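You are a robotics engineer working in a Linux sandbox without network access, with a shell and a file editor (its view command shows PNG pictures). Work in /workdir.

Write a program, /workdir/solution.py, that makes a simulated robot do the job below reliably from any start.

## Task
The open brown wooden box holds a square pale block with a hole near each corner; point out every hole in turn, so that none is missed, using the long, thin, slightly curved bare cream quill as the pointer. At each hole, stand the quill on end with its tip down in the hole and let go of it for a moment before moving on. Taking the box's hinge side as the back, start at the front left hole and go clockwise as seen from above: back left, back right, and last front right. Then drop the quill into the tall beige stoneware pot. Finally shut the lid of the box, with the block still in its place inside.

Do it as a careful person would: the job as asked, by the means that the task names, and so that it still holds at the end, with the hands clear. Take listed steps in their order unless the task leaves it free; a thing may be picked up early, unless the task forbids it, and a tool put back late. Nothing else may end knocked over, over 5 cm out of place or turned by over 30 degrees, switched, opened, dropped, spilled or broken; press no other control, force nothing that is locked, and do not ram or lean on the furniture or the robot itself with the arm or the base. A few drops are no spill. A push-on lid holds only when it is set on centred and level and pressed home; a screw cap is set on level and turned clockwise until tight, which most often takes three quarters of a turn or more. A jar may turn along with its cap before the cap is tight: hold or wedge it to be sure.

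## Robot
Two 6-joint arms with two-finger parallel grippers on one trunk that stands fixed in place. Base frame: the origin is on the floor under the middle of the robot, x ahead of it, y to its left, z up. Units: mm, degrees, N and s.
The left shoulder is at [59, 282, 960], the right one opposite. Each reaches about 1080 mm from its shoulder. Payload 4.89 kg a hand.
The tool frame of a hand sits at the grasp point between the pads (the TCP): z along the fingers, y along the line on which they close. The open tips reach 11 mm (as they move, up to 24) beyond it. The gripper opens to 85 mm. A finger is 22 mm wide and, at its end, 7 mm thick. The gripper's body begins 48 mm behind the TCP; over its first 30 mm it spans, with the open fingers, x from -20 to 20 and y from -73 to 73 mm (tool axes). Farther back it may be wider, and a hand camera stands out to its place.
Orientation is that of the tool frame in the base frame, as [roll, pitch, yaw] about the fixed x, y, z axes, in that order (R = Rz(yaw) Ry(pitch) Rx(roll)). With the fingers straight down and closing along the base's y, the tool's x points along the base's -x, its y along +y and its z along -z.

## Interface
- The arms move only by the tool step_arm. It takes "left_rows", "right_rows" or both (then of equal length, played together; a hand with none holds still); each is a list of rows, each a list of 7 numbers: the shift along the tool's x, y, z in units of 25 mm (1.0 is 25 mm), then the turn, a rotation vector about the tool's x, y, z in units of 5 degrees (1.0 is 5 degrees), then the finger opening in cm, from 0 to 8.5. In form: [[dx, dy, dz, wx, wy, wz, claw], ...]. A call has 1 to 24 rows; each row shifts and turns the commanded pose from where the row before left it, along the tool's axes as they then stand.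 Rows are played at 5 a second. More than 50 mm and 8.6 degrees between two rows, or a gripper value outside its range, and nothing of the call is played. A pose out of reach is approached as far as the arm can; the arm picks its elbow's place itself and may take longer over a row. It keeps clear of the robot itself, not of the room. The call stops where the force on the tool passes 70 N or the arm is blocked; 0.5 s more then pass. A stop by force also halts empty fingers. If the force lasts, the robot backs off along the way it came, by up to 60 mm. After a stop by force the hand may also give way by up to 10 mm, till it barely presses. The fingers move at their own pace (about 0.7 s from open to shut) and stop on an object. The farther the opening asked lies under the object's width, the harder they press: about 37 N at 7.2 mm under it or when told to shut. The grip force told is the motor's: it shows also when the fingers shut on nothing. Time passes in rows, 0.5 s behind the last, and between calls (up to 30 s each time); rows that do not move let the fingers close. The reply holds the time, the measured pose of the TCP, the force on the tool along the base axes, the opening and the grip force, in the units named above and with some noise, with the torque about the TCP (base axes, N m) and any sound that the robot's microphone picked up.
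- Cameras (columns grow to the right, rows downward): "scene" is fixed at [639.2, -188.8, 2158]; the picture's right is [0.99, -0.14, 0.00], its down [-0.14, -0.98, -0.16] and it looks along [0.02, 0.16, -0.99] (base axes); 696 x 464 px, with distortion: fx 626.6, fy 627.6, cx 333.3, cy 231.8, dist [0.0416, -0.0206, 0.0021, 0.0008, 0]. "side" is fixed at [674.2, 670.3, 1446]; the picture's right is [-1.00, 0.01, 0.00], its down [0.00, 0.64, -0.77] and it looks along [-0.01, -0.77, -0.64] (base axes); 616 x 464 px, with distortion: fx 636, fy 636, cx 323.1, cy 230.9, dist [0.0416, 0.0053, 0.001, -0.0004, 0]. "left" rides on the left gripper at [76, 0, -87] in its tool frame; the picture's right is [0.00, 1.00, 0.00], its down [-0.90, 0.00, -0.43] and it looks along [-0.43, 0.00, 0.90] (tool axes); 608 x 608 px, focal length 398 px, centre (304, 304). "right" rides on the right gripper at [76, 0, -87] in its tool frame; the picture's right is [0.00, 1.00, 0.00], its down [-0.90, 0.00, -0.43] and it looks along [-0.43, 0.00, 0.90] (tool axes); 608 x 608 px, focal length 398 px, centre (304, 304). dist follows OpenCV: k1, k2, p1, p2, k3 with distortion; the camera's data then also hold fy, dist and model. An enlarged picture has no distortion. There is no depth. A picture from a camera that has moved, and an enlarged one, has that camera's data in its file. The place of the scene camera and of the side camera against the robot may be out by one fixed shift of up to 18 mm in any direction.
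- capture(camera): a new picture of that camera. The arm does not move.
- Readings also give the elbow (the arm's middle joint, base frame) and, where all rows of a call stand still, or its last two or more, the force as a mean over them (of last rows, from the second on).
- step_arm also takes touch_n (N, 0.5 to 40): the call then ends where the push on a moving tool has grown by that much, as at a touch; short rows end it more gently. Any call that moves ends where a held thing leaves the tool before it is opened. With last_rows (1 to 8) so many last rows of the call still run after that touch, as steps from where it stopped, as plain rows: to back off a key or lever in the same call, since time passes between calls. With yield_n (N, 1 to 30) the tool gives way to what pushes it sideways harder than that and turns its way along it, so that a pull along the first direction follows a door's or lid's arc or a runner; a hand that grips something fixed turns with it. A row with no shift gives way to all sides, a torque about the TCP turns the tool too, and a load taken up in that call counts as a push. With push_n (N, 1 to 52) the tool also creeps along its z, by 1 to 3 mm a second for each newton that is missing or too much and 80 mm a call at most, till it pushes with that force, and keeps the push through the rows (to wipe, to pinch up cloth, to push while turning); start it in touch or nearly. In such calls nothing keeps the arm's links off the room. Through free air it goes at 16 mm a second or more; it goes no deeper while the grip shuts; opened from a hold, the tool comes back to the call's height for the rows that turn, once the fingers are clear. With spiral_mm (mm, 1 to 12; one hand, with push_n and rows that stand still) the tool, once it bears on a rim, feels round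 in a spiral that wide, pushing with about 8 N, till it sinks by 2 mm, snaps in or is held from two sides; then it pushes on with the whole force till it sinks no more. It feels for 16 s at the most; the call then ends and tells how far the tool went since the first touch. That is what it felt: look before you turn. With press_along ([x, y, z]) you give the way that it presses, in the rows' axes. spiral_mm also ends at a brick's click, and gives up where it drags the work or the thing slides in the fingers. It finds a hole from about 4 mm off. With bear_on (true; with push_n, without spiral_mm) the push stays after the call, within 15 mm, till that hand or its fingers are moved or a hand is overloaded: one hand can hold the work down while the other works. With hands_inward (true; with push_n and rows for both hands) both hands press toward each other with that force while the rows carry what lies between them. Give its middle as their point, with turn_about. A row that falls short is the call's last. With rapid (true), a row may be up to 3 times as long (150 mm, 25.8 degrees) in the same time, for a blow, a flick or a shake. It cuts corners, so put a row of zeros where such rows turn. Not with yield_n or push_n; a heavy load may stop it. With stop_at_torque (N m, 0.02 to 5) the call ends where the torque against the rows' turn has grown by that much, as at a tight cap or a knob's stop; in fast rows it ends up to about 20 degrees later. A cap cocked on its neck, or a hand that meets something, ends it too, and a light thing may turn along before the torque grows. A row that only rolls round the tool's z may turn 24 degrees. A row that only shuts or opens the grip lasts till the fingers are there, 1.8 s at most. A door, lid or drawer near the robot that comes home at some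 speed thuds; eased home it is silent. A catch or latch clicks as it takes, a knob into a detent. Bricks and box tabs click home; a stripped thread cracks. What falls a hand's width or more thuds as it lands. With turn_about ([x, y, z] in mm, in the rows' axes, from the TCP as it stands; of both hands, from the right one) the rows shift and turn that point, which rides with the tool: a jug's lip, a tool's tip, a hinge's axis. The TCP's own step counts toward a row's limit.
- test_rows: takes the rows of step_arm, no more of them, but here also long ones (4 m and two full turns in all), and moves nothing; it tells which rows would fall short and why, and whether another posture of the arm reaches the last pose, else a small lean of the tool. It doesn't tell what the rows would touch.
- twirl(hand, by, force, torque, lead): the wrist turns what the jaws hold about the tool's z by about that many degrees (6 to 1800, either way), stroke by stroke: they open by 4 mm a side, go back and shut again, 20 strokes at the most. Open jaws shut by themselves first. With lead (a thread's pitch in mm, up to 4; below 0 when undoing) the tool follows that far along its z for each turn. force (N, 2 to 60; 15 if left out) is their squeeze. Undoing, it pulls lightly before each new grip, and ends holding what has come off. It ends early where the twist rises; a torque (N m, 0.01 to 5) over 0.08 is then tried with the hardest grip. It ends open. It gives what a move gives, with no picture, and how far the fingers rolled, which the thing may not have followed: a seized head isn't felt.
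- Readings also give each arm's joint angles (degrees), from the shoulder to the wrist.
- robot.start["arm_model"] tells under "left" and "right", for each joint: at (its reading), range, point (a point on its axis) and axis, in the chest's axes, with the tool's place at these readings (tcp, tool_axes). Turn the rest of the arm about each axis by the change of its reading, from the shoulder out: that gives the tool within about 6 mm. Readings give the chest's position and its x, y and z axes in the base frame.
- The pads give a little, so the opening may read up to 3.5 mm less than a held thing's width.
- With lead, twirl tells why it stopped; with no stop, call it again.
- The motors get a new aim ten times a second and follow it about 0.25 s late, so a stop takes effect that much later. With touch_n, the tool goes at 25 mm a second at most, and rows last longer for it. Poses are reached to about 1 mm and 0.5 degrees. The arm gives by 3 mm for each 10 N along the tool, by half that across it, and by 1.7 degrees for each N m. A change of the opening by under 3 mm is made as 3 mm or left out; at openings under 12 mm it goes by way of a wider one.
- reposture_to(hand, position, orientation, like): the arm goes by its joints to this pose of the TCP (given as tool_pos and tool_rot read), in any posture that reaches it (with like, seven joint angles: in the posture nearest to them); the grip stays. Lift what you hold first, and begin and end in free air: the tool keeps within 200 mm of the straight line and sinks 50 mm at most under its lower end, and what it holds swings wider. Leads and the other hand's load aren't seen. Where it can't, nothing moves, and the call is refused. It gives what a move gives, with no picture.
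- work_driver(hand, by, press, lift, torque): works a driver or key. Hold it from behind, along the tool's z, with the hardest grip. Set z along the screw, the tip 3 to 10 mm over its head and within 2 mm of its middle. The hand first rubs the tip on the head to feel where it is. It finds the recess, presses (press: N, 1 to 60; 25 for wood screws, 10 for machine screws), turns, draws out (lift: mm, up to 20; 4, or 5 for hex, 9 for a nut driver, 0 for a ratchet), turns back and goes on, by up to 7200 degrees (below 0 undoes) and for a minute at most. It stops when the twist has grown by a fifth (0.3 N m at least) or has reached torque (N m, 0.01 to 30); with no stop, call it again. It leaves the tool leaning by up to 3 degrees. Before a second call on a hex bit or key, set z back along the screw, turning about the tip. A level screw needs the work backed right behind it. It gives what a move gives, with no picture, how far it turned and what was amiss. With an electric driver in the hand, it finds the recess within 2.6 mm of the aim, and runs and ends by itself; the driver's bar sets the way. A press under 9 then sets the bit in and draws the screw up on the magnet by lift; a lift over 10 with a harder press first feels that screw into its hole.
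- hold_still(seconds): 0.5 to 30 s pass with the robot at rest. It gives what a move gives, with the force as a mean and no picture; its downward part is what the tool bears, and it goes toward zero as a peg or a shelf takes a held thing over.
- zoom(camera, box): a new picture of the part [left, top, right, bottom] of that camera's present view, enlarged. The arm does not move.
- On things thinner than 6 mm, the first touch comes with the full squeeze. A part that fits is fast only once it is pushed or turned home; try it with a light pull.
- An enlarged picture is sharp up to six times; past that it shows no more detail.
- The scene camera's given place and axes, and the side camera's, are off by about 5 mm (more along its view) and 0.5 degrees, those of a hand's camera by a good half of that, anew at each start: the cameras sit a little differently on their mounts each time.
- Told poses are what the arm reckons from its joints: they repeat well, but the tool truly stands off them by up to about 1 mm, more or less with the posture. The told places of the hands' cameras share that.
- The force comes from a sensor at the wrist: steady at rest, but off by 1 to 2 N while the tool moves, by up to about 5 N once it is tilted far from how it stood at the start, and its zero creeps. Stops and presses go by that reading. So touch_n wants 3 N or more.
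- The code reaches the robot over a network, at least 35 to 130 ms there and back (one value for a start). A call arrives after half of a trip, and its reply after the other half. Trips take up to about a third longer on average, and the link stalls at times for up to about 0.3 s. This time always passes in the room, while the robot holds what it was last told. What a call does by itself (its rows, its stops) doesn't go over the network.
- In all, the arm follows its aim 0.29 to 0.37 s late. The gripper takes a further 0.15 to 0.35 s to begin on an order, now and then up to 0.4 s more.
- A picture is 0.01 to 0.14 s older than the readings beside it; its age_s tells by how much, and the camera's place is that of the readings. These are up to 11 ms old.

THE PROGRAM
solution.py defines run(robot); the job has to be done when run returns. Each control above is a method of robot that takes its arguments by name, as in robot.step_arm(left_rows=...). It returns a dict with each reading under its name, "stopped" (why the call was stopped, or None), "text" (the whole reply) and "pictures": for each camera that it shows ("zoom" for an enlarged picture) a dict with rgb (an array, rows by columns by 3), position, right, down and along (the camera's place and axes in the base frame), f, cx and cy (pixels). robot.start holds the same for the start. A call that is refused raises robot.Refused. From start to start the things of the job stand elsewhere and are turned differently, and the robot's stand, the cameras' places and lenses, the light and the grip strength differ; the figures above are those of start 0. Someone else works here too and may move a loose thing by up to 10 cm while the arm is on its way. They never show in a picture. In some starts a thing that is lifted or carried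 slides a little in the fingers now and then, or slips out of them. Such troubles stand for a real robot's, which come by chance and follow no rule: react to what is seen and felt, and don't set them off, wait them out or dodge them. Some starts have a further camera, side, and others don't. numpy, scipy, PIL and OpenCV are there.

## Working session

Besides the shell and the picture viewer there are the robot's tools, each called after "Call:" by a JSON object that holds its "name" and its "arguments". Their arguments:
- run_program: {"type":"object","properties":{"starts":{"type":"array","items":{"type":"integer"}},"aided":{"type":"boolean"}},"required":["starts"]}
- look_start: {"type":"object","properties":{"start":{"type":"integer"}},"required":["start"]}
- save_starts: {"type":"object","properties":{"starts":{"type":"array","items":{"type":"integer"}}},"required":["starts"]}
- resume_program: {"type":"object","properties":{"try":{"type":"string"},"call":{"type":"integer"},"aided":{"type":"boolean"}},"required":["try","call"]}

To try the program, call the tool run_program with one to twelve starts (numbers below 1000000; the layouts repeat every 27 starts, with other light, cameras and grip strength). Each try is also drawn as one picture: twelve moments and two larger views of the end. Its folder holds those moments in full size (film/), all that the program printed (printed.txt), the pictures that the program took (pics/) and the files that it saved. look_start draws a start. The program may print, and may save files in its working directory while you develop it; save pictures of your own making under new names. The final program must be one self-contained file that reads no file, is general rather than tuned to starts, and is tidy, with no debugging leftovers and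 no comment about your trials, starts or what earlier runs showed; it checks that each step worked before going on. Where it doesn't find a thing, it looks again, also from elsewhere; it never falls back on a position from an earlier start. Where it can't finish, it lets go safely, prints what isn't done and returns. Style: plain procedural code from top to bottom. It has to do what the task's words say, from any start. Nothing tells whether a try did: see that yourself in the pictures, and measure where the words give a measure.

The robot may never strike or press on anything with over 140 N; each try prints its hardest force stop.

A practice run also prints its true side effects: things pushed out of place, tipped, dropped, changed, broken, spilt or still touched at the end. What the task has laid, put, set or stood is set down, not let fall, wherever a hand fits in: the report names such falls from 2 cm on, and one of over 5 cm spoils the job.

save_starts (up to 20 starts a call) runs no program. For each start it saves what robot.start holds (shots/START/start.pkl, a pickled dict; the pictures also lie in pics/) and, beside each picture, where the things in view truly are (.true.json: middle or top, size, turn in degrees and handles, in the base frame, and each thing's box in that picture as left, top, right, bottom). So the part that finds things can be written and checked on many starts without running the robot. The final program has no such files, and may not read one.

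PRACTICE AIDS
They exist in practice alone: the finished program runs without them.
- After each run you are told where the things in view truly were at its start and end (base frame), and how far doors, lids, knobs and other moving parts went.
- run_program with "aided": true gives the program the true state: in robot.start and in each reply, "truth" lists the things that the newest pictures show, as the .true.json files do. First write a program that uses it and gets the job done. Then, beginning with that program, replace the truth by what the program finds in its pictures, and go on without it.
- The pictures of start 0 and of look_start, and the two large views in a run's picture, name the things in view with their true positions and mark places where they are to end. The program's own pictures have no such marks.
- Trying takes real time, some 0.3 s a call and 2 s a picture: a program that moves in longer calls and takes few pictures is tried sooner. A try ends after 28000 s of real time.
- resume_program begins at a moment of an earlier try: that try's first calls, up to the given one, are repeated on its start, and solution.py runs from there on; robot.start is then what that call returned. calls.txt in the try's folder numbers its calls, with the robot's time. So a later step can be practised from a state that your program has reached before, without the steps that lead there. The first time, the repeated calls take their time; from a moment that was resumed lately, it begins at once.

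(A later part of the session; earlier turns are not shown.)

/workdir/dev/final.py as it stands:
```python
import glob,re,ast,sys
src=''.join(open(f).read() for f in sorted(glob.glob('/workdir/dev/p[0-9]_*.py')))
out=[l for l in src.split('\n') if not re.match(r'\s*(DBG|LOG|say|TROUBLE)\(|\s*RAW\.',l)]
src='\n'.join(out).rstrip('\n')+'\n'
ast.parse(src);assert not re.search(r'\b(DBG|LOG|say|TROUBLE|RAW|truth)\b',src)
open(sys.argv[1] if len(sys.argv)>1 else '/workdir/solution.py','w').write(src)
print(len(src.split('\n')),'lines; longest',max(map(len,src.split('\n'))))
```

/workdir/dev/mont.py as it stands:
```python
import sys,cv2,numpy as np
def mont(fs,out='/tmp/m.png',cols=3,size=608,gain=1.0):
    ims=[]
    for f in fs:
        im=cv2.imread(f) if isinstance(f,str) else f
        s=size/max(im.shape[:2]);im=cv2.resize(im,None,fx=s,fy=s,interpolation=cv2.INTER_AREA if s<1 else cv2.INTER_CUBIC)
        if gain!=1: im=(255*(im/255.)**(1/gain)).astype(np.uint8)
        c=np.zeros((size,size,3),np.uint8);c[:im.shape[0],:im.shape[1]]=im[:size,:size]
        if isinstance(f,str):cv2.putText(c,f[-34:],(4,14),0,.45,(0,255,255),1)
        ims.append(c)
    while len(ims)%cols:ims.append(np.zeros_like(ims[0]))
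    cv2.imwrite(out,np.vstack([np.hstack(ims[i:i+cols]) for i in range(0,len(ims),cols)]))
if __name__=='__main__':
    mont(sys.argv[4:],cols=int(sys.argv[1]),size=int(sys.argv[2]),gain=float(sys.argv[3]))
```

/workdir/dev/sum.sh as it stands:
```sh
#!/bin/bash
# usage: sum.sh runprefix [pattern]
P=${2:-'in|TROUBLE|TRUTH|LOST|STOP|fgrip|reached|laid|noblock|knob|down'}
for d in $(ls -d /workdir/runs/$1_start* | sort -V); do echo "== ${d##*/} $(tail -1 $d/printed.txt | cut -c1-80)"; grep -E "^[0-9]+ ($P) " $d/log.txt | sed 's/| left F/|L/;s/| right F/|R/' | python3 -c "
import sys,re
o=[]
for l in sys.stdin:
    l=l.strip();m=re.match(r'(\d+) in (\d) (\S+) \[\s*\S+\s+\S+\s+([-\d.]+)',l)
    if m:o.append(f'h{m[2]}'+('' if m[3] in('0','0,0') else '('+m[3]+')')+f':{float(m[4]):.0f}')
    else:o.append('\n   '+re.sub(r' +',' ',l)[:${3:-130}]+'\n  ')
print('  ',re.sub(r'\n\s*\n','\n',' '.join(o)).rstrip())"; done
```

Call:
{"name": "run_program", "arguments": {"starts": [3003,3004,3005,3006,3007,3008,3009,3010,3011,3012,3013,3014], "aided": true}}

```text
start 3003: the program ran to its end; ended at 385 s after 191 calls; force stops 0; side effects: none; picture: runs/043_start3003/film.png
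truly, at the start (base frame, mm): curved long quill middle [723.0, -129.0, 762.0], turned -98.0 degrees; first jig hole top [861.0, 219.0, 771.0], turned -90.0 degrees; third jig hole top [899.0, 219.0, 771.0], turned -90.0 degrees; fourth jig hole top [899.0, 181.0, 771.0], turned -90.0 degrees; second jig hole top [861.0, 181.0, 771.0], turned -90.0 degrees; stoneware feather pot middle [917.0, -386.0, 822.0], turned -125.0 degrees; chair box lid middle [932.0, 200.0, 882.0], turned to 92.1 degrees (shut 0.0, open 105.0)
truly, at the end (base frame, mm): curved long quill middle [915.0, -402.0, 823.0], turned -99.0 degrees; first jig hole top [861.0, 219.0, 771.0], turned -90.0 degrees; third jig hole top [899.0, 219.0, 771.0], turned -90.0 degrees; fourth jig hole top [899.0, 181.0, 771.0], turned -90.0 degrees; second jig hole top [861.0, 181.0, 771.0], turned -90.0 degrees; stoneware feather pot middle [917.0, -386.0, 822.0], turned -125.0 degrees; chair box lid middle [872.0, 198.0, 835.0], turned to -0.0 degrees (shut 0.0, open 105.0)
truly, parts that move: chair box lid turns from 0 (shut) to 105 (open) degrees: 92.1 at the start, -0 to 93 on the way, -0 at the end
Done.

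start 3004: the program ran to its end; ended at 399 s after 183 calls; force stops 0; side effects: none; picture: runs/043_start3004/film.png
truly, at the start (base frame, mm): curved long quill middle [702.0, -178.0, 762.0], turned -136.0 degrees; first jig hole top [811.0, 219.0, 771.0], turned -90.0 degrees; third jig hole top [849.0, 219.0, 771.0], turned -90.0 degrees; fourth jig hole top [849.0, 181.0, 771.0], turned -90.0 degrees; second jig hole top [811.0, 181.0, 771.0], turned -90.0 degrees; stoneware feather pot middle [749.0, -331.0, 822.0], turned -178.0 degrees; chair box lid middle [882.0, 200.0, 882.0], turned to 92.1 degrees (shut 0.0, open 105.0)
truly, at the end (base frame, mm): curved long quill middle [734.0, -338.0, 823.0], turned -156.0 degrees; first jig hole top [809.0, 219.0, 771.0], turned -90.0 degrees; third jig hole top [847.0, 219.0, 771.0], turned -90.0 degrees; fourth jig hole top [847.0, 181.0, 771.0], turned -90.0 degrees; second jig hole top [809.0, 181.0, 771.0], turned -90.0 degrees; stoneware feather pot middle [749.0, -331.0, 822.0], turned -178.0 degrees; chair box lid middle [822.0, 199.0, 835.0], turned to -0.0 degrees (shut 0.0, open 105.0)
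truly, parts that move: chair box lid turns from 0 (shut) to 105 (open) degrees: 92.1 at the start, -0 to 93 on the way, -0 at the end
Done.

start 3005: the program ran to its end; ended at 467 s after 240 calls; force stops 0; side effects: none; picture: runs/043_start3005/film.png
truly, at the start (base frame, mm): curved long quill middle [890.0, -144.0, 762.0], turned 78.0 degrees; first jig hole top [811.0, 269.0, 771.0], turned -90.0 degrees; third jig hole top [849.0, 269.0, 771.0], turned -90.0 degrees; fourth jig hole top [849.0, 231.0, 771.0], turned -90.0 degrees; second jig hole top [811.0, 231.0, 771.0], turned -90.0 degrees; stoneware feather pot middle [864.0, -334.0, 822.0], turned -122.0 degrees; chair box lid middle [882.0, 250.0, 882.0], turned to 92.1 degrees (shut 0.0, open 105.0)
truly, at the end (base frame, mm): curved long quill middle [850.0, -343.0, 823.0], turned -149.0 degrees; first jig hole top [809.0, 271.0, 771.0], turned -87.0 degrees; third jig hole top [846.0, 273.0, 771.0], turned -87.0 degrees; fourth jig hole top [848.0, 235.0, 771.0], turned -87.0 degrees; second jig hole top [811.0, 233.0, 771.0], turned -87.0 degrees; stoneware feather pot middle [864.0, -334.0, 822.0], turned -122.0 degrees; chair box lid middle [822.0, 250.0, 835.0], turned to -0.0 degrees (shut 0.0, open 105.0)
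truly, parts that move: chair box lid turns from 0 (shut) to 105 (open) degrees: 92.1 at the start, -0 to 93.1 on the way, -0 at the end
Done.

start 3006: the program ran to its end; ended at 438 s after 208 calls; force stops 0; side effects: none; picture: runs/043_start3006/film.png
truly, at the start (base frame, mm): curved long quill middle [744.0, -121.0, 762.0], turned -159.0 degrees; first jig hole top [761.0, 219.0, 771.0], turned -90.0 degrees; third jig hole top [799.0, 219.0, 771.0], turned -90.0 degrees; fourth jig hole top [799.0, 181.0, 771.0], turned -90.0 degrees; second jig hole top [761.0, 181.0, 771.0], turned -90.0 degrees; stoneware feather pot middle [663.0, -214.0, 822.0], turned 79.0 degrees; chair box lid middle [832.0, 200.0, 882.0], turned to 92.1 degrees (shut 0.0, open 105.0)
truly, at the end (base frame, mm): curved long quill middle [652.0, -202.0, 823.0], turned 125.0 degrees; first jig hole top [760.0, 223.0, 771.0], turned -89.0 degrees; third jig hole top [798.0, 224.0, 771.0], turned -89.0 degrees; fourth jig hole top [799.0, 186.0, 771.0], turned -89.0 degrees; second jig hole top [761.0, 185.0, 771.0], turned -89.0 degrees; stoneware feather pot middle [663.0, -214.0, 822.0], turned 78.0 degrees; chair box lid middle [773.0, 201.0, 835.0], turned to -0.0 degrees (shut 0.0, open 105.0)
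truly, parts that move: chair box lid turns from 0 (shut) to 105 (open) degrees: 92.1 at the start, 0 to 93.1 on the way, -0 at the end
Done.

start 3007: the program ran to its end; ended at 444 s after 215 calls; force stops 0; side effects: none; picture: runs/043_start3007/film.png
truly, at the start (base frame, mm): curved long quill middle [732.0, -13.0, 762.0], turned 121.0 degrees; first jig hole top [811.0, 169.0, 771.0], turned -90.0 degrees; third jig hole top [849.0, 169.0, 771.0], turned -90.0 degrees; fourth jig hole top [849.0, 131.0, 771.0], turned -90.0 degrees; second jig hole top [811.0, 131.0, 771.0], turned -90.0 degrees; stoneware feather pot middle [793.0, -282.0, 822.0], turned 132.0 degrees; chair box lid middle [882.0, 150.0, 882.0], turned to 92.1 degrees (shut 0.0, open 105.0)
truly, at the end (base frame, mm): curved long quill middle [783.0, -295.0, 823.0], turned -128.0 degrees; first jig hole top [807.0, 173.0, 771.0], turned -89.0 degrees; third jig hole top [845.0, 173.0, 771.0], turned -89.0 degrees; fourth jig hole top [846.0, 135.0, 771.0], turned -89.0 degrees; second jig hole top [808.0, 135.0, 771.0], turned -89.0 degrees; stoneware feather pot middle [793.0, -282.0, 822.0], turned 132.0 degrees; chair box lid middle [822.0, 150.0, 835.0], turned to -0.0 degrees (shut 0.0, open 105.0)
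truly, parts that move: chair box lid turns from 0 (shut) to 105 (open) degrees: 92.1 at the start, -0 to 93.1 on the way, -0 at the end
Trouble: the quill has left the fingers
Done.

start 3008: the program ran to its end; ended at 382 s after 185 calls; force stops 0; side effects: none; picture: runs/043_start3008/film.png
truly, at the start (base frame, mm): curved long quill middle [680.0, -1.0, 762.0], turned -162.0 degrees; first jig hole top [761.0, 169.0, 771.0], turned -90.0 degrees; third jig hole top [799.0, 169.0, 771.0], turned -90.0 degrees; fourth jig hole top [799.0, 131.0, 771.0], turned -90.0 degrees; second jig hole top [761.0, 131.0, 771.0], turned -90.0 degrees; stoneware feather pot middle [713.0, -175.0, 822.0], turned 145.0 degrees; chair box lid middle [832.0, 150.0, 882.0], turned to 92.1 degrees (shut 0.0, open 105.0)
truly, at the end (base frame, mm): curved long quill middle [699.0, -167.0, 823.0], turned 136.0 degrees; first jig hole top [762.0, 168.0, 771.0], turned -89.0 degrees; third jig hole top [800.0, 168.0, 771.0], turned -89.0 degrees; fourth jig hole top [801.0, 130.0, 771.0], turned -89.0 degrees; second jig hole top [763.0, 130.0, 771.0], turned -89.0 degrees; stoneware feather pot middle [713.0, -175.0, 822.0], turned 145.0 degrees; chair box lid middle [774.0, 149.0, 835.0], turned to -0.0 degrees (shut 0.0, open 105.0)
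truly, parts that move: chair box lid turns from 0 (shut) to 105 (open) degrees: 92.1 at the start, -0 to 93 on the way, -0 at the end
Done.

start 3009: the program ran to its end; ended at 401 s after 183 calls; force stops 0; side effects: none; picture: runs/043_start3009/film.png
truly, at the start (base frame, mm): curved long quill middle [743.0, 23.0, 762.0], turned -166.0 degrees; first jig hole top [861.0, 269.0, 771.0], turned -90.0 degrees; third jig hole top [899.0, 269.0, 771.0], turned -90.0 degrees; fourth jig hole top [899.0, 231.0, 771.0], turned -90.0 degrees; second jig hole top [861.0, 231.0, 771.0], turned -90.0 degrees; stoneware feather pot middle [784.0, -150.0, 822.0], turned -41.0 degrees; chair box lid middle [932.0, 250.0, 882.0], turned to 92.1 degrees (shut 0.0, open 105.0)
truly, at the end (base frame, mm): curved long quill middle [770.0, -143.0, 823.0], turned 141.0 degrees; first jig hole top [862.0, 271.0, 771.0], turned -90.0 degrees; third jig hole top [900.0, 271.0, 771.0], turned -90.0 degrees; fourth jig hole top [899.0, 233.0, 771.0], turned -90.0 degrees; second jig hole top [861.0, 233.0, 771.0], turned -90.0 degrees; stoneware feather pot middle [784.0, -150.0, 822.0], turned -41.0 degrees; chair box lid middle [875.0, 250.0, 835.0], turned to -0.0 degrees (shut 0.0, open 105.0)
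truly, parts that move: chair box lid turns from 0 (shut) to 105 (open) degrees: 92.1 at the start, -0 to 93.1 on the way, -0 at the end
Done.

start 3010: the program ran to its end; ended at 380 s after 184 calls; force stops 0; side effects: none; picture: runs/043_start3010/film.png
truly, at the start (base frame, mm): curved long quill middle [778.0, 14.0, 762.0], turned -34.0 degrees; first jig hole top [861.0, 219.0, 771.0], turned -90.0 degrees; third jig hole top [899.0, 219.0, 771.0], turned -90.0 degrees; fourth jig hole top [899.0, 181.0, 771.0], turned -90.0 degrees; second jig hole top [861.0, 181.0, 771.0], turned -90.0 degrees; stoneware feather pot middle [796.0, -381.0, 822.0], turned 107.0 degrees; chair box lid middle [932.0, 200.0, 882.0], turned to 92.1 degrees (shut 0.0, open 105.0)
truly, at the end (base frame, mm): curved long quill middle [779.0, -384.0, 823.0], turned -178.0 degrees; first jig hole top [858.0, 222.0, 771.0], turned -91.0 degrees; third jig hole top [896.0, 221.0, 771.0], turned -91.0 degrees; fourth jig hole top [896.0, 183.0, 771.0], turned -91.0 degrees; second jig hole top [858.0, 184.0, 771.0], turned -91.0 degrees; stoneware feather pot middle [796.0, -381.0, 822.0], turned 107.0 degrees; chair box lid middle [873.0, 200.0, 835.0], turned to -0.0 degrees (shut 0.0, open 105.0)
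truly, parts that move: chair box lid turns from 0 (shut) to 105 (open) degrees: 92.1 at the start, -0 to 93 on the way, -0 at the end
Done.

start 3011: the program ran to its end; ended at 399 s after 185 calls; force stops 0; side effects: none; picture: runs/043_start3011/film.png
truly, at the start (base frame, mm): curved long quill middle [794.0, -111.0, 762.0], turned -130.0 degrees; first jig hole top [761.0, 169.0, 771.0], turned -90.0 degrees; third jig hole top [799.0, 169.0, 771.0], turned -90.0 degrees; fourth jig hole top [799.0, 131.0, 771.0], turned -90.0 degrees; second jig hole top [761.0, 131.0, 771.0], turned -90.0 degrees; stoneware feather pot middle [806.0, -448.0, 822.0], turned -144.0 degrees; chair box lid middle [832.0, 150.0, 882.0], turned to 92.1 degrees (shut 0.0, open 105.0)
truly, at the end (base frame, mm): curved long quill middle [793.0, -440.0, 823.0], turned 148.0 degrees; first jig hole top [761.0, 172.0, 771.0], turned -90.0 degrees; third jig hole top [799.0, 172.0, 771.0], turned -90.0 degrees; fourth jig hole top [798.0, 134.0, 771.0], turned -90.0 degrees; second jig hole top [760.0, 134.0, 771.0], turned -90.0 degrees; stoneware feather pot middle [806.0, -448.0, 822.0], turned -144.0 degrees; chair box lid middle [773.0, 149.0, 835.0], turned to -0.0 degrees (shut 0.0, open 105.0)
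truly, parts that move: chair box lid turns from 0 (shut) to 105 (open) degrees: 92.1 at the start, -0 to 93 on the way, -0 at the end
Done.

start 3012: the program ran to its end; ended at 407 s after 211 calls; force stops 0; side effects: none; picture: runs/043_start3012/film.png
truly, at the start (base frame, mm): curved long quill middle [712.0, 139.0, 762.0], turned 29.0 degrees; first jig hole top [811.0, 169.0, 771.0], turned -90.0 degrees; third jig hole top [849.0, 169.0, 771.0], turned -90.0 degrees; fourth jig hole top [849.0, 131.0, 771.0], turned -90.0 degrees; second jig hole top [811.0, 131.0, 771.0], turned -90.0 degrees; stoneware feather pot middle [785.0, -69.0, 822.0], turned -116.0 degrees; chair box lid middle [882.0, 150.0, 882.0], turned to 92.1 degrees (shut 0.0, open 105.0)
truly, at the end (base frame, mm): curved long quill middle [772.0, -60.0, 823.0], turned 135.0 degrees; first jig hole top [809.0, 172.0, 771.0], turned -89.0 degrees; third jig hole top [847.0, 173.0, 771.0], turned -89.0 degrees; fourth jig hole top [848.0, 135.0, 771.0], turned -89.0 degrees; second jig hole top [810.0, 134.0, 771.0], turned -89.0 degrees; stoneware feather pot middle [785.0, -69.0, 822.0], turned -116.0 degrees; chair box lid middle [823.0, 149.0, 835.0], turned to -0.0 degrees (shut 0.0, open 105.0)
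truly, parts that move: chair box lid turns from 0 (shut) to 105 (open) degrees: 92.1 at the start, 0 to 93 on the way, -0 at the end
Trouble: the quill has left the fingers
Done.

start 3013: the program ran to its end; ended at 466 s after 237 calls; force stops 0; side effects: none; picture: runs/043_start3013/film.png
truly, at the start (base frame, mm): curved long quill middle [721.0, 16.0, 762.0], turned 84.0 degrees; first jig hole top [761.0, 219.0, 771.0], turned -90.0 degrees; third jig hole top [799.0, 219.0, 771.0], turned -90.0 degrees; fourth jig hole top [799.0, 181.0, 771.0], turned -90.0 degrees; second jig hole top [761.0, 181.0, 771.0], turned -90.0 degrees; stoneware feather pot middle [720.0, -250.0, 822.0], turned 4.0 degrees; chair box lid middle [832.0, 200.0, 882.0], turned to 92.1 degrees (shut 0.0, open 105.0)
truly, at the end (base frame, mm): curved long quill middle [706.0, -247.0, 823.0], turned 165.0 degrees; first jig hole top [757.0, 217.0, 771.0], turned -90.0 degrees; third jig hole top [795.0, 217.0, 771.0], turned -90.0 degrees; fourth jig hole top [795.0, 179.0, 771.0], turned -90.0 degrees; second jig hole top [757.0, 179.0, 771.0], turned -90.0 degrees; stoneware feather pot middle [720.0, -250.0, 822.0], turned 4.0 degrees; chair box lid middle [773.0, 198.0, 835.0], turned to -0.0 degrees (shut 0.0, open 105.0)
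truly, parts that move: chair box lid turns from 0 (shut) to 105 (open) degrees: 92.1 at the start, -0 to 93.1 on the way, -0 at the end
Trouble: the quill has left the fingers
Done.

start 3014: the program ran to its end; ended at 370 s after 179 calls; force stops 0; side effects: none; picture: runs/043_start3014/film.png
truly, at the start (base frame, mm): curved long quill middle [638.0, -176.0, 762.0], turned 78.0 degrees; first jig hole top [761.0, 219.0, 771.0], turned -90.0 degrees; third jig hole top [799.0, 219.0, 771.0], turned -90.0 degrees; fourth jig hole top [799.0, 181.0, 771.0], turned -90.0 degrees; second jig hole top [761.0, 181.0, 771.0], turned -90.0 degrees; stoneware feather pot middle [751.0, 44.0, 822.0], turned 51.0 degrees; chair box lid middle [832.0, 200.0, 882.0], turned to 92.1 degrees (shut 0.0, open 105.0); wooden chair box middle [780.0, 200.0, 795.0], turned -90.0 degrees
truly, at the end (base frame, mm): curved long quill middle [735.0, 49.0, 823.0], turned 146.0 degrees; first jig hole top [761.0, 221.0, 771.0], turned -91.0 degrees; third jig hole top [799.0, 221.0, 771.0], turned -91.0 degrees; fourth jig hole top [799.0, 183.0, 771.0], turned -91.0 degrees; second jig hole top [761.0, 183.0, 771.0], turned -91.0 degrees; stoneware feather pot middle [751.0, 44.0, 822.0], turned 51.0 degrees; chair box lid middle [773.0, 199.0, 835.0], turned to -0.0 degrees (shut 0.0, open 105.0)
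truly, parts that move: chair box lid turns from 0 (shut) to 105 (open) degrees: 92.1 at the start, -0 to 93 on the way, -0 at the end
Done.
```

```bash
cd /workdir; bash dev/sum.sh 043 'in|TROUBLE|TRUTH|STOP|fgrip|noblock|lifted|press' 100
```

```text
== 043_start3003 Done.
   h0:-12 h1:-13 h2:-12 h3:-11
== 043_start3004 Done.
   h0:-12 h1:-12 h2:-12 h3:-12
== 043_start3005 Done.
   h0:-12 h1:-12 h2:-12 h3:-12
== 043_start3006 Done.
   h0:-12 h1:-12 h2:-12 h3:-12
== 043_start3007 Done.
   
   145 TROUBLE point_out the quill has left the fingers
   145 TRUTH ([760.0, -15.0, 762.0], 123.0, 0)
   h0:-12 h1:-13 h2:-12 h3:-12
== 043_start3008 Done.
   h0:-12 h1:-12 h2:-12 h3:-12
== 043_start3009 Done.
   h0:-11 h1:-13 h2:-12 h3:-12
== 043_start3010 Done.
   h0:-12 h1:-13 h2:-12 h3:-12
== 043_start3011 Done.
   h0:-12 h1:-12 h2:-12 h3:-13
== 043_start3012 Done.
   
   162 TROUBLE point_out the quill has left the fingers
   162 TRUTH ([767.0, 292.0, 762.0], 48.0, 0)
   h0:-12 h1:-10 h2:-12 h3:-12
== 043_start3013 Done.
   
   190 TROUBLE point_out the quill has left the fingers
   190 TRUTH ([723.0, 13.0, 764.0], 44.0, 90)
   h0:0 h0(0,-1.5):-12 h1:-12 h2:-12 h3:-11
== 043_start3014 Done.
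   h0:-11 h1:-12 h2:-12 h3:-12
```

```bash
cd /workdir; python3 dev/final.py; cat /tmp/lint.py | head -30; python3 /tmp/lint.py; awk 'length>125' solution.py; cp solution.py dev/final_v2.txt; mkdir -p dev/v2; cp dev/p*.py dev/v2/
```

```text
1862 lines; longest 125
import ast,sys,builtins,re
src=open('/workdir/solution.py').read();t=ast.parse(src)
top=set()
for n in t.body:
    if isinstance(n,(ast.FunctionDef,ast.ClassDef)):top.add(n.name)
    elif isinstance(n,ast.Assign):top|={x.id for tt in n.targets for x in ast.walk(tt) if isinstance(x,ast.Name)}
    elif isinstance(n,(ast.Import,ast.ImportFrom)):top|={a.asname or a.name for a in n.names}
loads={x.id for x in ast.walk(t) if isinstance(x,ast.Name) and isinstance(x.ctx,ast.Load)}
print('unused top',top-loads)
for f in t.body:
    if isinstance(f,ast.FunctionDef):
        st={x.id for x in ast.walk(f) if isinstance(x,ast.Name) and isinstance(x.ctx,ast.Store)}|{x.arg for x in ast.walk(f) if isinstance(x,ast.arg)}|{x.name for x in ast.walk(f) if isinstance(x,ast.FunctionDef) and x is not f}|{x.name for x in ast.walk(f) if isinstance(x,ast.ExceptHandler) and x.name}
        ld={x.id for x in ast.walk(f) if isinstance(x,ast.Name) and isinstance(x.ctx,ast.Load)}
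        if st-ld-{'_'}:print(f.name,'unused',st-ld-{'_'})
        if ld-st-top-set(dir(builtins)):print(f.name,'undefined',ld-st-top-set(dir(builtins)))
        if st&top:print(f.name,'shadows',st&top)
A=[(x.attr,type(x.ctx)) for x in ast.walk(t) if isinstance(x,ast.Attribute) and isinstance(x.value,ast.Name) and x.value.id=='S']
print('S never read',{a for a,c in A if c is ast.Store}-{a for a,c in A if c is ast.Load},'never set',{a for a,c in A if c is ast.Load}-{a for a,c in A if c is ast.Store})
for i,l in enumerate(src.split('\n'),1):
    if len(l)>125:print(i,len(l),l.strip()[:150])
unused top {'run'}
S never read set() never set set()
```

Call:
{"name": "run_program", "arguments": {"starts": [60015,60016,60017,60018,60019,60020,60021,60022,60023,60024,60025,60026]}}

```text
start 60015: the program ran to its end; ended at 362 s after 174 calls; force stops 0; side effects: none; picture: runs/044_start60015/film.png
truly, at the start (base frame, mm): curved long quill middle [762.0, -15.0, 762.0], turned -150.0 degrees; first jig hole top [811.0, 219.0, 771.0], turned -90.0 degrees; third jig hole top [849.0, 219.0, 771.0], turned -90.0 degrees; fourth jig hole top [849.0, 181.0, 771.0], turned -90.0 degrees; second jig hole top [811.0, 181.0, 771.0], turned -90.0 degrees; stoneware feather pot middle [836.0, -124.0, 822.0], turned 18.0 degrees; chair box lid middle [882.0, 200.0, 882.0], turned to 92.1 degrees (shut 0.0, open 105.0)
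truly, at the end (base frame, mm): curved long quill middle [820.0, -124.0, 823.0], turned 177.0 degrees; first jig hole top [811.0, 222.0, 771.0], turned -90.0 degrees; third jig hole top [849.0, 222.0, 771.0], turned -90.0 degrees; fourth jig hole top [849.0, 184.0, 771.0], turned -90.0 degrees; second jig hole top [811.0, 184.0, 771.0], turned -90.0 degrees; stoneware feather pot middle [836.0, -124.0, 822.0], turned 18.0 degrees; chair box lid middle [824.0, 200.0, 835.0], turned to -0.0 degrees (shut 0.0, open 105.0)
truly, parts that move: chair box lid turns from 0 (shut) to 105 (open) degrees: 92.1 at the start, -0 to 93 on the way, -0 at the end
Done.

start 60016: the program ran to its end; ended at 588 s after 286 calls; force stops 0; side effects: none; picture: runs/044_start60016/film.png
truly, at the start (base frame, mm): curved long quill middle [798.0, -100.0, 762.0], turned 160.0 degrees; first jig hole top [811.0, 169.0, 771.0], turned -90.0 degrees; third jig hole top [849.0, 169.0, 771.0], turned -90.0 degrees; fourth jig hole top [849.0, 131.0, 771.0], turned -90.0 degrees; second jig hole top [811.0, 131.0, 771.0], turned -90.0 degrees; stoneware feather pot middle [766.0, -12.0, 822.0], turned -108.0 degrees; chair box lid middle [882.0, 150.0, 882.0], turned to 92.1 degrees (shut 0.0, open 105.0)
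truly, at the end (base frame, mm): curved long quill middle [775.0, -27.0, 823.0], turned -64.0 degrees; first jig hole top [808.0, 170.0, 771.0], turned -90.0 degrees; third jig hole top [846.0, 170.0, 771.0], turned -90.0 degrees; fourth jig hole top [847.0, 132.0, 771.0], turned -90.0 degrees; second jig hole top [809.0, 132.0, 771.0], turned -90.0 degrees; stoneware feather pot middle [766.0, -12.0, 822.0], turned -108.0 degrees; chair box lid middle [823.0, 150.0, 835.0], turned to -0.0 degrees (shut 0.0, open 105.0)
truly, parts that move: chair box lid turns from 0 (shut) to 105 (open) degrees: 92.1 at the start, 0 to 93.3 on the way, -0 at the end
Trouble: the quill has left the fingers
Trouble: the quill has left the fingers
Done.

start 60017: the program ran to its end; ended at 398 s after 191 calls; force stops 0; side effects: none; picture: runs/044_start60017/film.png
truly, at the start (base frame, mm): curved long quill middle [712.0, 99.0, 762.0], turned -55.0 degrees; first jig hole top [811.0, 219.0, 771.0], turned -90.0 degrees; third jig hole top [849.0, 219.0, 771.0], turned -90.0 degrees; fourth jig hole top [849.0, 181.0, 771.0], turned -90.0 degrees; second jig hole top [811.0, 181.0, 771.0], turned -90.0 degrees; stoneware feather pot middle [785.0, -356.0, 822.0], turned 154.0 degrees; chair box lid middle [882.0, 200.0, 882.0], turned to 92.1 degrees (shut 0.0, open 105.0)
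truly, at the end (base frame, mm): curved long quill middle [784.0, -340.0, 823.0], turned 81.0 degrees; first jig hole top [810.0, 217.0, 771.0], turned -89.0 degrees; third jig hole top [848.0, 217.0, 771.0], turned -89.0 degrees; fourth jig hole top [848.0, 179.0, 771.0], turned -89.0 degrees; second jig hole top [810.0, 179.0, 771.0], turned -89.0 degrees; stoneware feather pot middle [785.0, -356.0, 822.0], turned 154.0 degrees; chair box lid middle [822.0, 199.0, 835.0], turned to -0.0 degrees (shut 0.0, open 105.0)
truly, parts that move: chair box lid turns from 0 (shut) to 105 (open) degrees: 92.1 at the start, -0 to 93.1 on the way, -0 at the end; vice jaw slides from 0 (shut) to 12 (open) mm: 0 at the start, 0 to 0 on the way, 0 at the end
Done.

start 60018: the program ran to its end; ended at 431 s after 218 calls; force stops 0; side effects: none; picture: runs/044_start60018/film.png
truly, at the start (base frame, mm): curved long quill middle [701.0, 72.0, 762.0], turned 54.0 degrees; first jig hole top [811.0, 219.0, 771.0], turned -90.0 degrees; third jig hole top [849.0, 219.0, 771.0], turned -90.0 degrees; fourth jig hole top [849.0, 181.0, 771.0], turned -90.0 degrees; second jig hole top [811.0, 181.0, 771.0], turned -90.0 degrees; stoneware feather pot middle [809.0, -336.0, 822.0], turned -151.0 degrees; chair box lid middle [882.0, 200.0, 882.0], turned to 92.1 degrees (shut 0.0, open 105.0)
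truly, at the end (base frame, mm): curved long quill middle [794.0, -332.0, 823.0], turned 154.0 degrees; first jig hole top [807.0, 218.0, 771.0], turned -88.0 degrees; third jig hole top [845.0, 219.0, 771.0], turned -88.0 degrees; fourth jig hole top [846.0, 181.0, 771.0], turned -88.0 degrees; second jig hole top [808.0, 180.0, 771.0], turned -88.0 degrees; stoneware feather pot middle [809.0, -336.0, 822.0], turned -151.0 degrees; chair box lid middle [822.0, 199.0, 835.0], turned to -0.0 degrees (shut 0.0, open 105.0)
truly, parts that move: chair box lid turns from 0 (shut) to 105 (open) degrees: 92.1 at the start, -0 to 93.1 on the way, -0 at the end; vice jaw slides from 0 (shut) to 12 (open) mm: 0 at the start, 0 to 0 on the way, 0 at the end
Trouble: the quill has left the fingers
Done.

start 60019: the program ran to its end; ended at 461 s after 211 calls; force stops 0; side effects: none; picture: runs/044_start60019/film.png
truly, at the start (base frame, mm): curved long quill middle [689.0, -204.0, 762.0], turned -173.0 degrees; first jig hole top [761.0, 219.0, 771.0], turned -90.0 degrees; third jig hole top [799.0, 219.0, 771.0], turned -90.0 degrees; fourth jig hole top [799.0, 181.0, 771.0], turned -90.0 degrees; second jig hole top [761.0, 181.0, 771.0], turned -90.0 degrees; stoneware feather pot middle [675.0, -120.0, 822.0], turned 76.0 degrees; chair box lid middle [832.0, 200.0, 882.0], turned to 92.1 degrees (shut 0.0, open 105.0)
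truly, at the end (base frame, mm): curved long quill middle [761.0, 183.0, 832.0], turned 76.0 degrees; first jig hole top [769.0, 221.0, 771.0], turned -96.0 degrees; third jig hole top [806.0, 217.0, 771.0], turned -96.0 degrees; fourth jig hole top [803.0, 179.0, 771.0], turned -96.0 degrees; second jig hole top [765.0, 183.0, 771.0], turned -96.0 degrees; stoneware feather pot middle [675.0, -120.0, 822.0], turned 76.0 degrees; chair box lid middle [845.0, 200.0, 880.0], turned to 105.0 degrees (shut 0.0, open 105.0)
truly, parts that move: chair box lid turns from 0 (shut) to 105 (open) degrees: 92.1 at the start, 92.1 to 105 on the way, 105 at the end
Trouble: the block isn't seen to stay down as the quill is lifted
Trouble: the block isn't seen to stay down as the quill is lifted
Trouble: the quill doesn't stand in the hole
Trouble: the quill doesn't stand in the hole
Trouble: the quill doesn't stand in the hole
Not done (the quill doesn't stand in the hole): dropping the quill into the pot, shutting the lid.

start 60020: the program ran to its end; ended at 472 s after 229 calls; force stops 0; side effects: none; picture: runs/044_start60020/film.png
truly, at the start (base frame, mm): curved long quill middle [831.0, -66.0, 762.0], turned -121.0 degrees; first jig hole top [811.0, 269.0, 771.0], turned -90.0 degrees; third jig hole top [849.0, 269.0, 771.0], turned -90.0 degrees; fourth jig hole top [849.0, 231.0, 771.0], turned -90.0 degrees; second jig hole top [811.0, 231.0, 771.0], turned -90.0 degrees; stoneware feather pot middle [698.0, 42.0, 822.0], turned -124.0 degrees; chair box lid middle [882.0, 250.0, 882.0], turned to 92.1 degrees (shut 0.0, open 105.0)
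truly, at the end (base frame, mm): curved long quill middle [703.0, 26.0, 823.0], turned -76.0 degrees; first jig hole top [804.0, 271.0, 771.0], turned -90.0 degrees; third jig hole top [842.0, 271.0, 771.0], turned -90.0 degrees; fourth jig hole top [842.0, 233.0, 771.0], turned -90.0 degrees; second jig hole top [804.0, 233.0, 771.0], turned -90.0 degrees; stoneware feather pot middle [698.0, 42.0, 822.0], turned -124.0 degrees; chair box lid middle [822.0, 249.0, 835.0], turned to -0.0 degrees (shut 0.0, open 105.0)
truly, parts that move: chair box lid turns from 0 (shut) to 105 (open) degrees: 92.1 at the start, -0 to 93 on the way, -0 at the end
Trouble: the quill has shifted
Done.

start 60021: the program ran to its end; ended at 373 s after 172 calls; force stops 0; side effects: none; picture: runs/044_start60021/film.png
truly, at the start (base frame, mm): curved long quill middle [716.0, 117.0, 762.0], turned -86.0 degrees; first jig hole top [811.0, 169.0, 771.0], turned -90.0 degrees; third jig hole top [849.0, 169.0, 771.0], turned -90.0 degrees; fourth jig hole top [849.0, 131.0, 771.0], turned -90.0 degrees; second jig hole top [811.0, 131.0, 771.0], turned -90.0 degrees; stoneware feather pot middle [830.0, -304.0, 822.0], turned -6.0 degrees; chair box lid middle [882.0, 150.0, 882.0], turned to 92.1 degrees (shut 0.0, open 105.0)
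truly, at the end (base frame, mm): curved long quill middle [833.0, -289.0, 823.0], turned 64.0 degrees; first jig hole top [809.0, 167.0, 771.0], turned -91.0 degrees; third jig hole top [846.0, 166.0, 771.0], turned -91.0 degrees; fourth jig hole top [846.0, 128.0, 771.0], turned -91.0 degrees; second jig hole top [808.0, 129.0, 771.0], turned -91.0 degrees; stoneware feather pot middle [830.0, -304.0, 822.0], turned -6.0 degrees; chair box lid middle [820.0, 148.0, 835.0], turned to -0.0 degrees (shut 0.0, open 105.0)
truly, parts that move: chair box lid turns from 0 (shut) to 105 (open) degrees: 92.1 at the start, -0 to 93.1 on the way, -0 at the end
Done.

start 60022: the program ran to its end; ended at 414 s after 218 calls; force stops 0; side effects: none; picture: runs/044_start60022/film.png
truly, at the start (base frame, mm): curved long quill middle [807.0, 91.0, 762.0], turned -81.0 degrees; first jig hole top [811.0, 269.0, 771.0], turned -90.0 degrees; third jig hole top [849.0, 269.0, 771.0], turned -90.0 degrees; fourth jig hole top [849.0, 231.0, 771.0], turned -90.0 degrees; second jig hole top [811.0, 231.0, 771.0], turned -90.0 degrees; stoneware feather pot middle [778.0, -77.0, 822.0], turned -139.0 degrees; chair box lid middle [882.0, 250.0, 882.0], turned to 92.1 degrees (shut 0.0, open 105.0)
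truly, at the end (base frame, mm): curved long quill middle [763.0, -69.0, 823.0], turned 137.0 degrees; first jig hole top [803.0, 270.0, 771.0], turned -87.0 degrees; third jig hole top [841.0, 272.0, 771.0], turned -87.0 degrees; fourth jig hole top [843.0, 234.0, 771.0], turned -87.0 degrees; second jig hole top [805.0, 232.0, 771.0], turned -87.0 degrees; stoneware feather pot middle [778.0, -77.0, 822.0], turned -139.0 degrees; chair box lid middle [821.0, 249.0, 835.0], turned to -0.0 degrees (shut 0.0, open 105.0)
truly, parts that move: chair box lid turns from 0 (shut) to 105 (open) degrees: 92.1 at the start, -0 to 93.3 on the way, -0 at the end
Trouble: the quill has shifted
Trouble: the quill has shifted
Trouble: the quill has shifted
Done.

start 60023: the program ran to its end; ended at 383 s after 195 calls; force stops 0; side effects: none; picture: runs/044_start60023/film.png
truly, at the start (base frame, mm): curved long quill middle [731.0, 15.0, 762.0], turned -76.0 degrees; first jig hole top [861.0, 219.0, 771.0], turned -90.0 degrees; third jig hole top [899.0, 219.0, 771.0], turned -90.0 degrees; fourth jig hole top [899.0, 181.0, 771.0], turned -90.0 degrees; second jig hole top [861.0, 181.0, 771.0], turned -90.0 degrees; stoneware feather pot middle [811.0, -158.0, 822.0], turned 138.0 degrees; chair box lid middle [932.0, 200.0, 882.0], turned to 92.1 degrees (shut 0.0, open 105.0)
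truly, at the end (base frame, mm): curved long quill middle [797.0, -151.0, 823.0], turned 142.0 degrees; first jig hole top [856.0, 215.0, 771.0], turned -90.0 degrees; third jig hole top [894.0, 215.0, 771.0], turned -90.0 degrees; fourth jig hole top [894.0, 177.0, 771.0], turned -90.0 degrees; second jig hole top [856.0, 177.0, 771.0], turned -90.0 degrees; stoneware feather pot middle [811.0, -158.0, 822.0], turned 138.0 degrees; chair box lid middle [871.0, 199.0, 835.0], turned to -0.0 degrees (shut 0.0, open 105.0)
truly, parts that move: chair box lid turns from 0 (shut) to 105 (open) degrees: 92.1 at the start, -0 to 93.1 on the way, -0 at the end
Done.

start 60024: the program ran to its end; ended at 368 s after 173 calls; force stops 0; side effects: none; picture: runs/044_start60024/film.png
truly, at the start (base frame, mm): curved long quill middle [770.0, -152.0, 762.0], turned -180.0 degrees; first jig hole top [761.0, 169.0, 771.0], turned -90.0 degrees; third jig hole top [799.0, 169.0, 771.0], turned -90.0 degrees; fourth jig hole top [799.0, 131.0, 771.0], turned -90.0 degrees; second jig hole top [761.0, 131.0, 771.0], turned -90.0 degrees; stoneware feather pot middle [799.0, -315.0, 822.0], turned 139.0 degrees; chair box lid middle [832.0, 150.0, 882.0], turned to 92.1 degrees (shut 0.0, open 105.0)
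truly, at the end (base frame, mm): curved long quill middle [789.0, -303.0, 823.0], turned 113.0 degrees; first jig hole top [759.0, 168.0, 771.0], turned -90.0 degrees; third jig hole top [797.0, 168.0, 771.0], turned -90.0 degrees; fourth jig hole top [797.0, 130.0, 771.0], turned -90.0 degrees; second jig hole top [759.0, 130.0, 771.0], turned -90.0 degrees; stoneware feather pot middle [799.0, -315.0, 822.0], turned 139.0 degrees; chair box lid middle [772.0, 148.0, 835.0], turned to -0.0 degrees (shut 0.0, open 105.0)
truly, parts that move: chair box lid turns from 0 (shut) to 105 (open) degrees: 92.1 at the start, -0 to 93 on the way, -0 at the end
Done.

start 60025: the program ran to its end; ended at 426 s after 219 calls; force stops 0; side effects: none; picture: runs/044_start60025/film.png
truly, at the start (base frame, mm): curved long quill middle [839.0, -55.0, 762.0], turned 37.0 degrees; first jig hole top [811.0, 219.0, 771.0], turned -90.0 degrees; third jig hole top [849.0, 219.0, 771.0], turned -90.0 degrees; fourth jig hole top [849.0, 181.0, 771.0], turned -90.0 degrees; second jig hole top [811.0, 181.0, 771.0], turned -90.0 degrees; stoneware feather pot middle [695.0, -189.0, 822.0], turned -68.0 degrees; chair box lid middle [882.0, 200.0, 882.0], turned to 92.1 degrees (shut 0.0, open 105.0)
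truly, at the end (base frame, mm): curved long quill middle [686.0, -177.0, 823.0], turned 122.0 degrees; first jig hole top [808.0, 217.0, 771.0], turned -89.0 degrees; third jig hole top [846.0, 218.0, 771.0], turned -89.0 degrees; fourth jig hole top [847.0, 180.0, 771.0], turned -89.0 degrees; second jig hole top [809.0, 179.0, 771.0], turned -89.0 degrees; stoneware feather pot middle [695.0, -189.0, 822.0], turned -68.0 degrees; chair box lid middle [821.0, 199.0, 835.0], turned to -0.0 degrees (shut 0.0, open 105.0)
truly, parts that move: chair box lid turns from 0 (shut) to 105 (open) degrees: 92.1 at the start, 0 to 93.1 on the way, -0 at the end
Done.

start 60026: the program ran to its end; ended at 373 s after 177 calls; force stops 0; side effects: none; picture: runs/044_start60026/film.png
truly, at the start (base frame, mm): curved long quill middle [682.0, 106.0, 762.0], turned 26.0 degrees; first jig hole top [761.0, 269.0, 771.0], turned -90.0 degrees; third jig hole top [799.0, 269.0, 771.0], turned -90.0 degrees; fourth jig hole top [799.0, 231.0, 771.0], turned -90.0 degrees; second jig hole top [761.0, 231.0, 771.0], turned -90.0 degrees; stoneware feather pot middle [775.0, -81.0, 822.0], turned -115.0 degrees; chair box lid middle [832.0, 250.0, 882.0], turned to 92.1 degrees (shut 0.0, open 105.0)
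truly, at the end (base frame, mm): curved long quill middle [760.0, -86.0, 823.0], turned -172.0 degrees; first jig hole top [757.0, 270.0, 771.0], turned -90.0 degrees; third jig hole top [795.0, 270.0, 771.0], turned -90.0 degrees; fourth jig hole top [795.0, 232.0, 771.0], turned -90.0 degrees; second jig hole top [757.0, 232.0, 771.0], turned -90.0 degrees; stoneware feather pot middle [775.0, -81.0, 822.0], turned -115.0 degrees; chair box lid middle [772.0, 249.0, 835.0], turned to -0.0 degrees (shut 0.0, open 105.0)
truly, parts that move: chair box lid turns from 0 (shut) to 105 (open) degrees: 92.1 at the start, -0 to 93.1 on the way, -0 at the end
Done.
```

```bash
cd /workdir; d=runs/044_start60019; awk '$2>=290' $d/calls.txt | cut -c1-90 | tr '\n' ';' | sed 's/ s step_arm//g'; echo; ls $d/pics/*.png | tail -24 | xargs -n1 basename | tr '\n' ' '
```

```text
144 291.6;145 293.1;146 297.6;147 297.6 s zoom;148 302.2;149 303.9;150 305.9;151 309.2;152 311.3;153 312.4;154 312.4 s zoom;155 312.5 s zoom;156 312.6 s zoom;157 318.1;158 323.2;159 323.2 s capture;160 325.1 s zoom;161 329.7;162 335.0;163 340.7;164 346.2;165 349.8;166 351.9;167 353.4;168 356.9;169 357.0 s zoom;170 361.6;171 363.5;172 365.6;173 368.9;174 371.1;175 372.4;176 372.4 s zoom;177 372.5 s zoom;178 375.3;179 379.8;180 379.9 s zoom;181 383.1;182 383.2 s zoom;183 388.8;184 391.1;185 391.2 s zoom;186 397.1;187 399.2;188 399.2 s zoom;189 405.7;190 410.0;191 412.8;192 412.9 s zoom;193 412.9 s zoom;194 415.4;195 419.6;196 419.6 s zoom;197 422.8;198 422.8 s zoom;199 429.3;200 431.6;201 431.6 s zoom;202 437.2;203 439.3;204 439.4 s zoom;205 444.2;206 448.5;207 450.4;208 450.5 s zoom;209 450.6 s zoom;210 455.4;211 460.7;
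163_zoom.png 170_zoom.png 171_zoom.png 178_zoom.png 186_zoom.png 187_zoom.png 188_zoom.png 192_left.png 193_zoom.png 203_zoom.png 211_zoom.png 212_zoom.png 215_zoom.png 218_zoom.png 221_zoom.png 224_zoom.png 229_zoom.png 230_zoom.png 233_zoom.png 235_zoom.png 239_zoom.png 242_zoom.png 246_zoom.png 247_zoom.png 
```

```bash
cd /workdir; d=runs/044_start60019/pics; python3 dev/mont.py 4 400 1.3 $d/170_zoom.png $d/171_zoom.png $d/178_zoom.png $d/186_zoom.png $d/187_zoom.png $d/188_zoom.png $d/192_left.png $d/193_zoom.png $d/203_zoom.png $d/211_zoom.png $d/212_zoom.png $d/218_zoom.png
```

```text
(no output)
```

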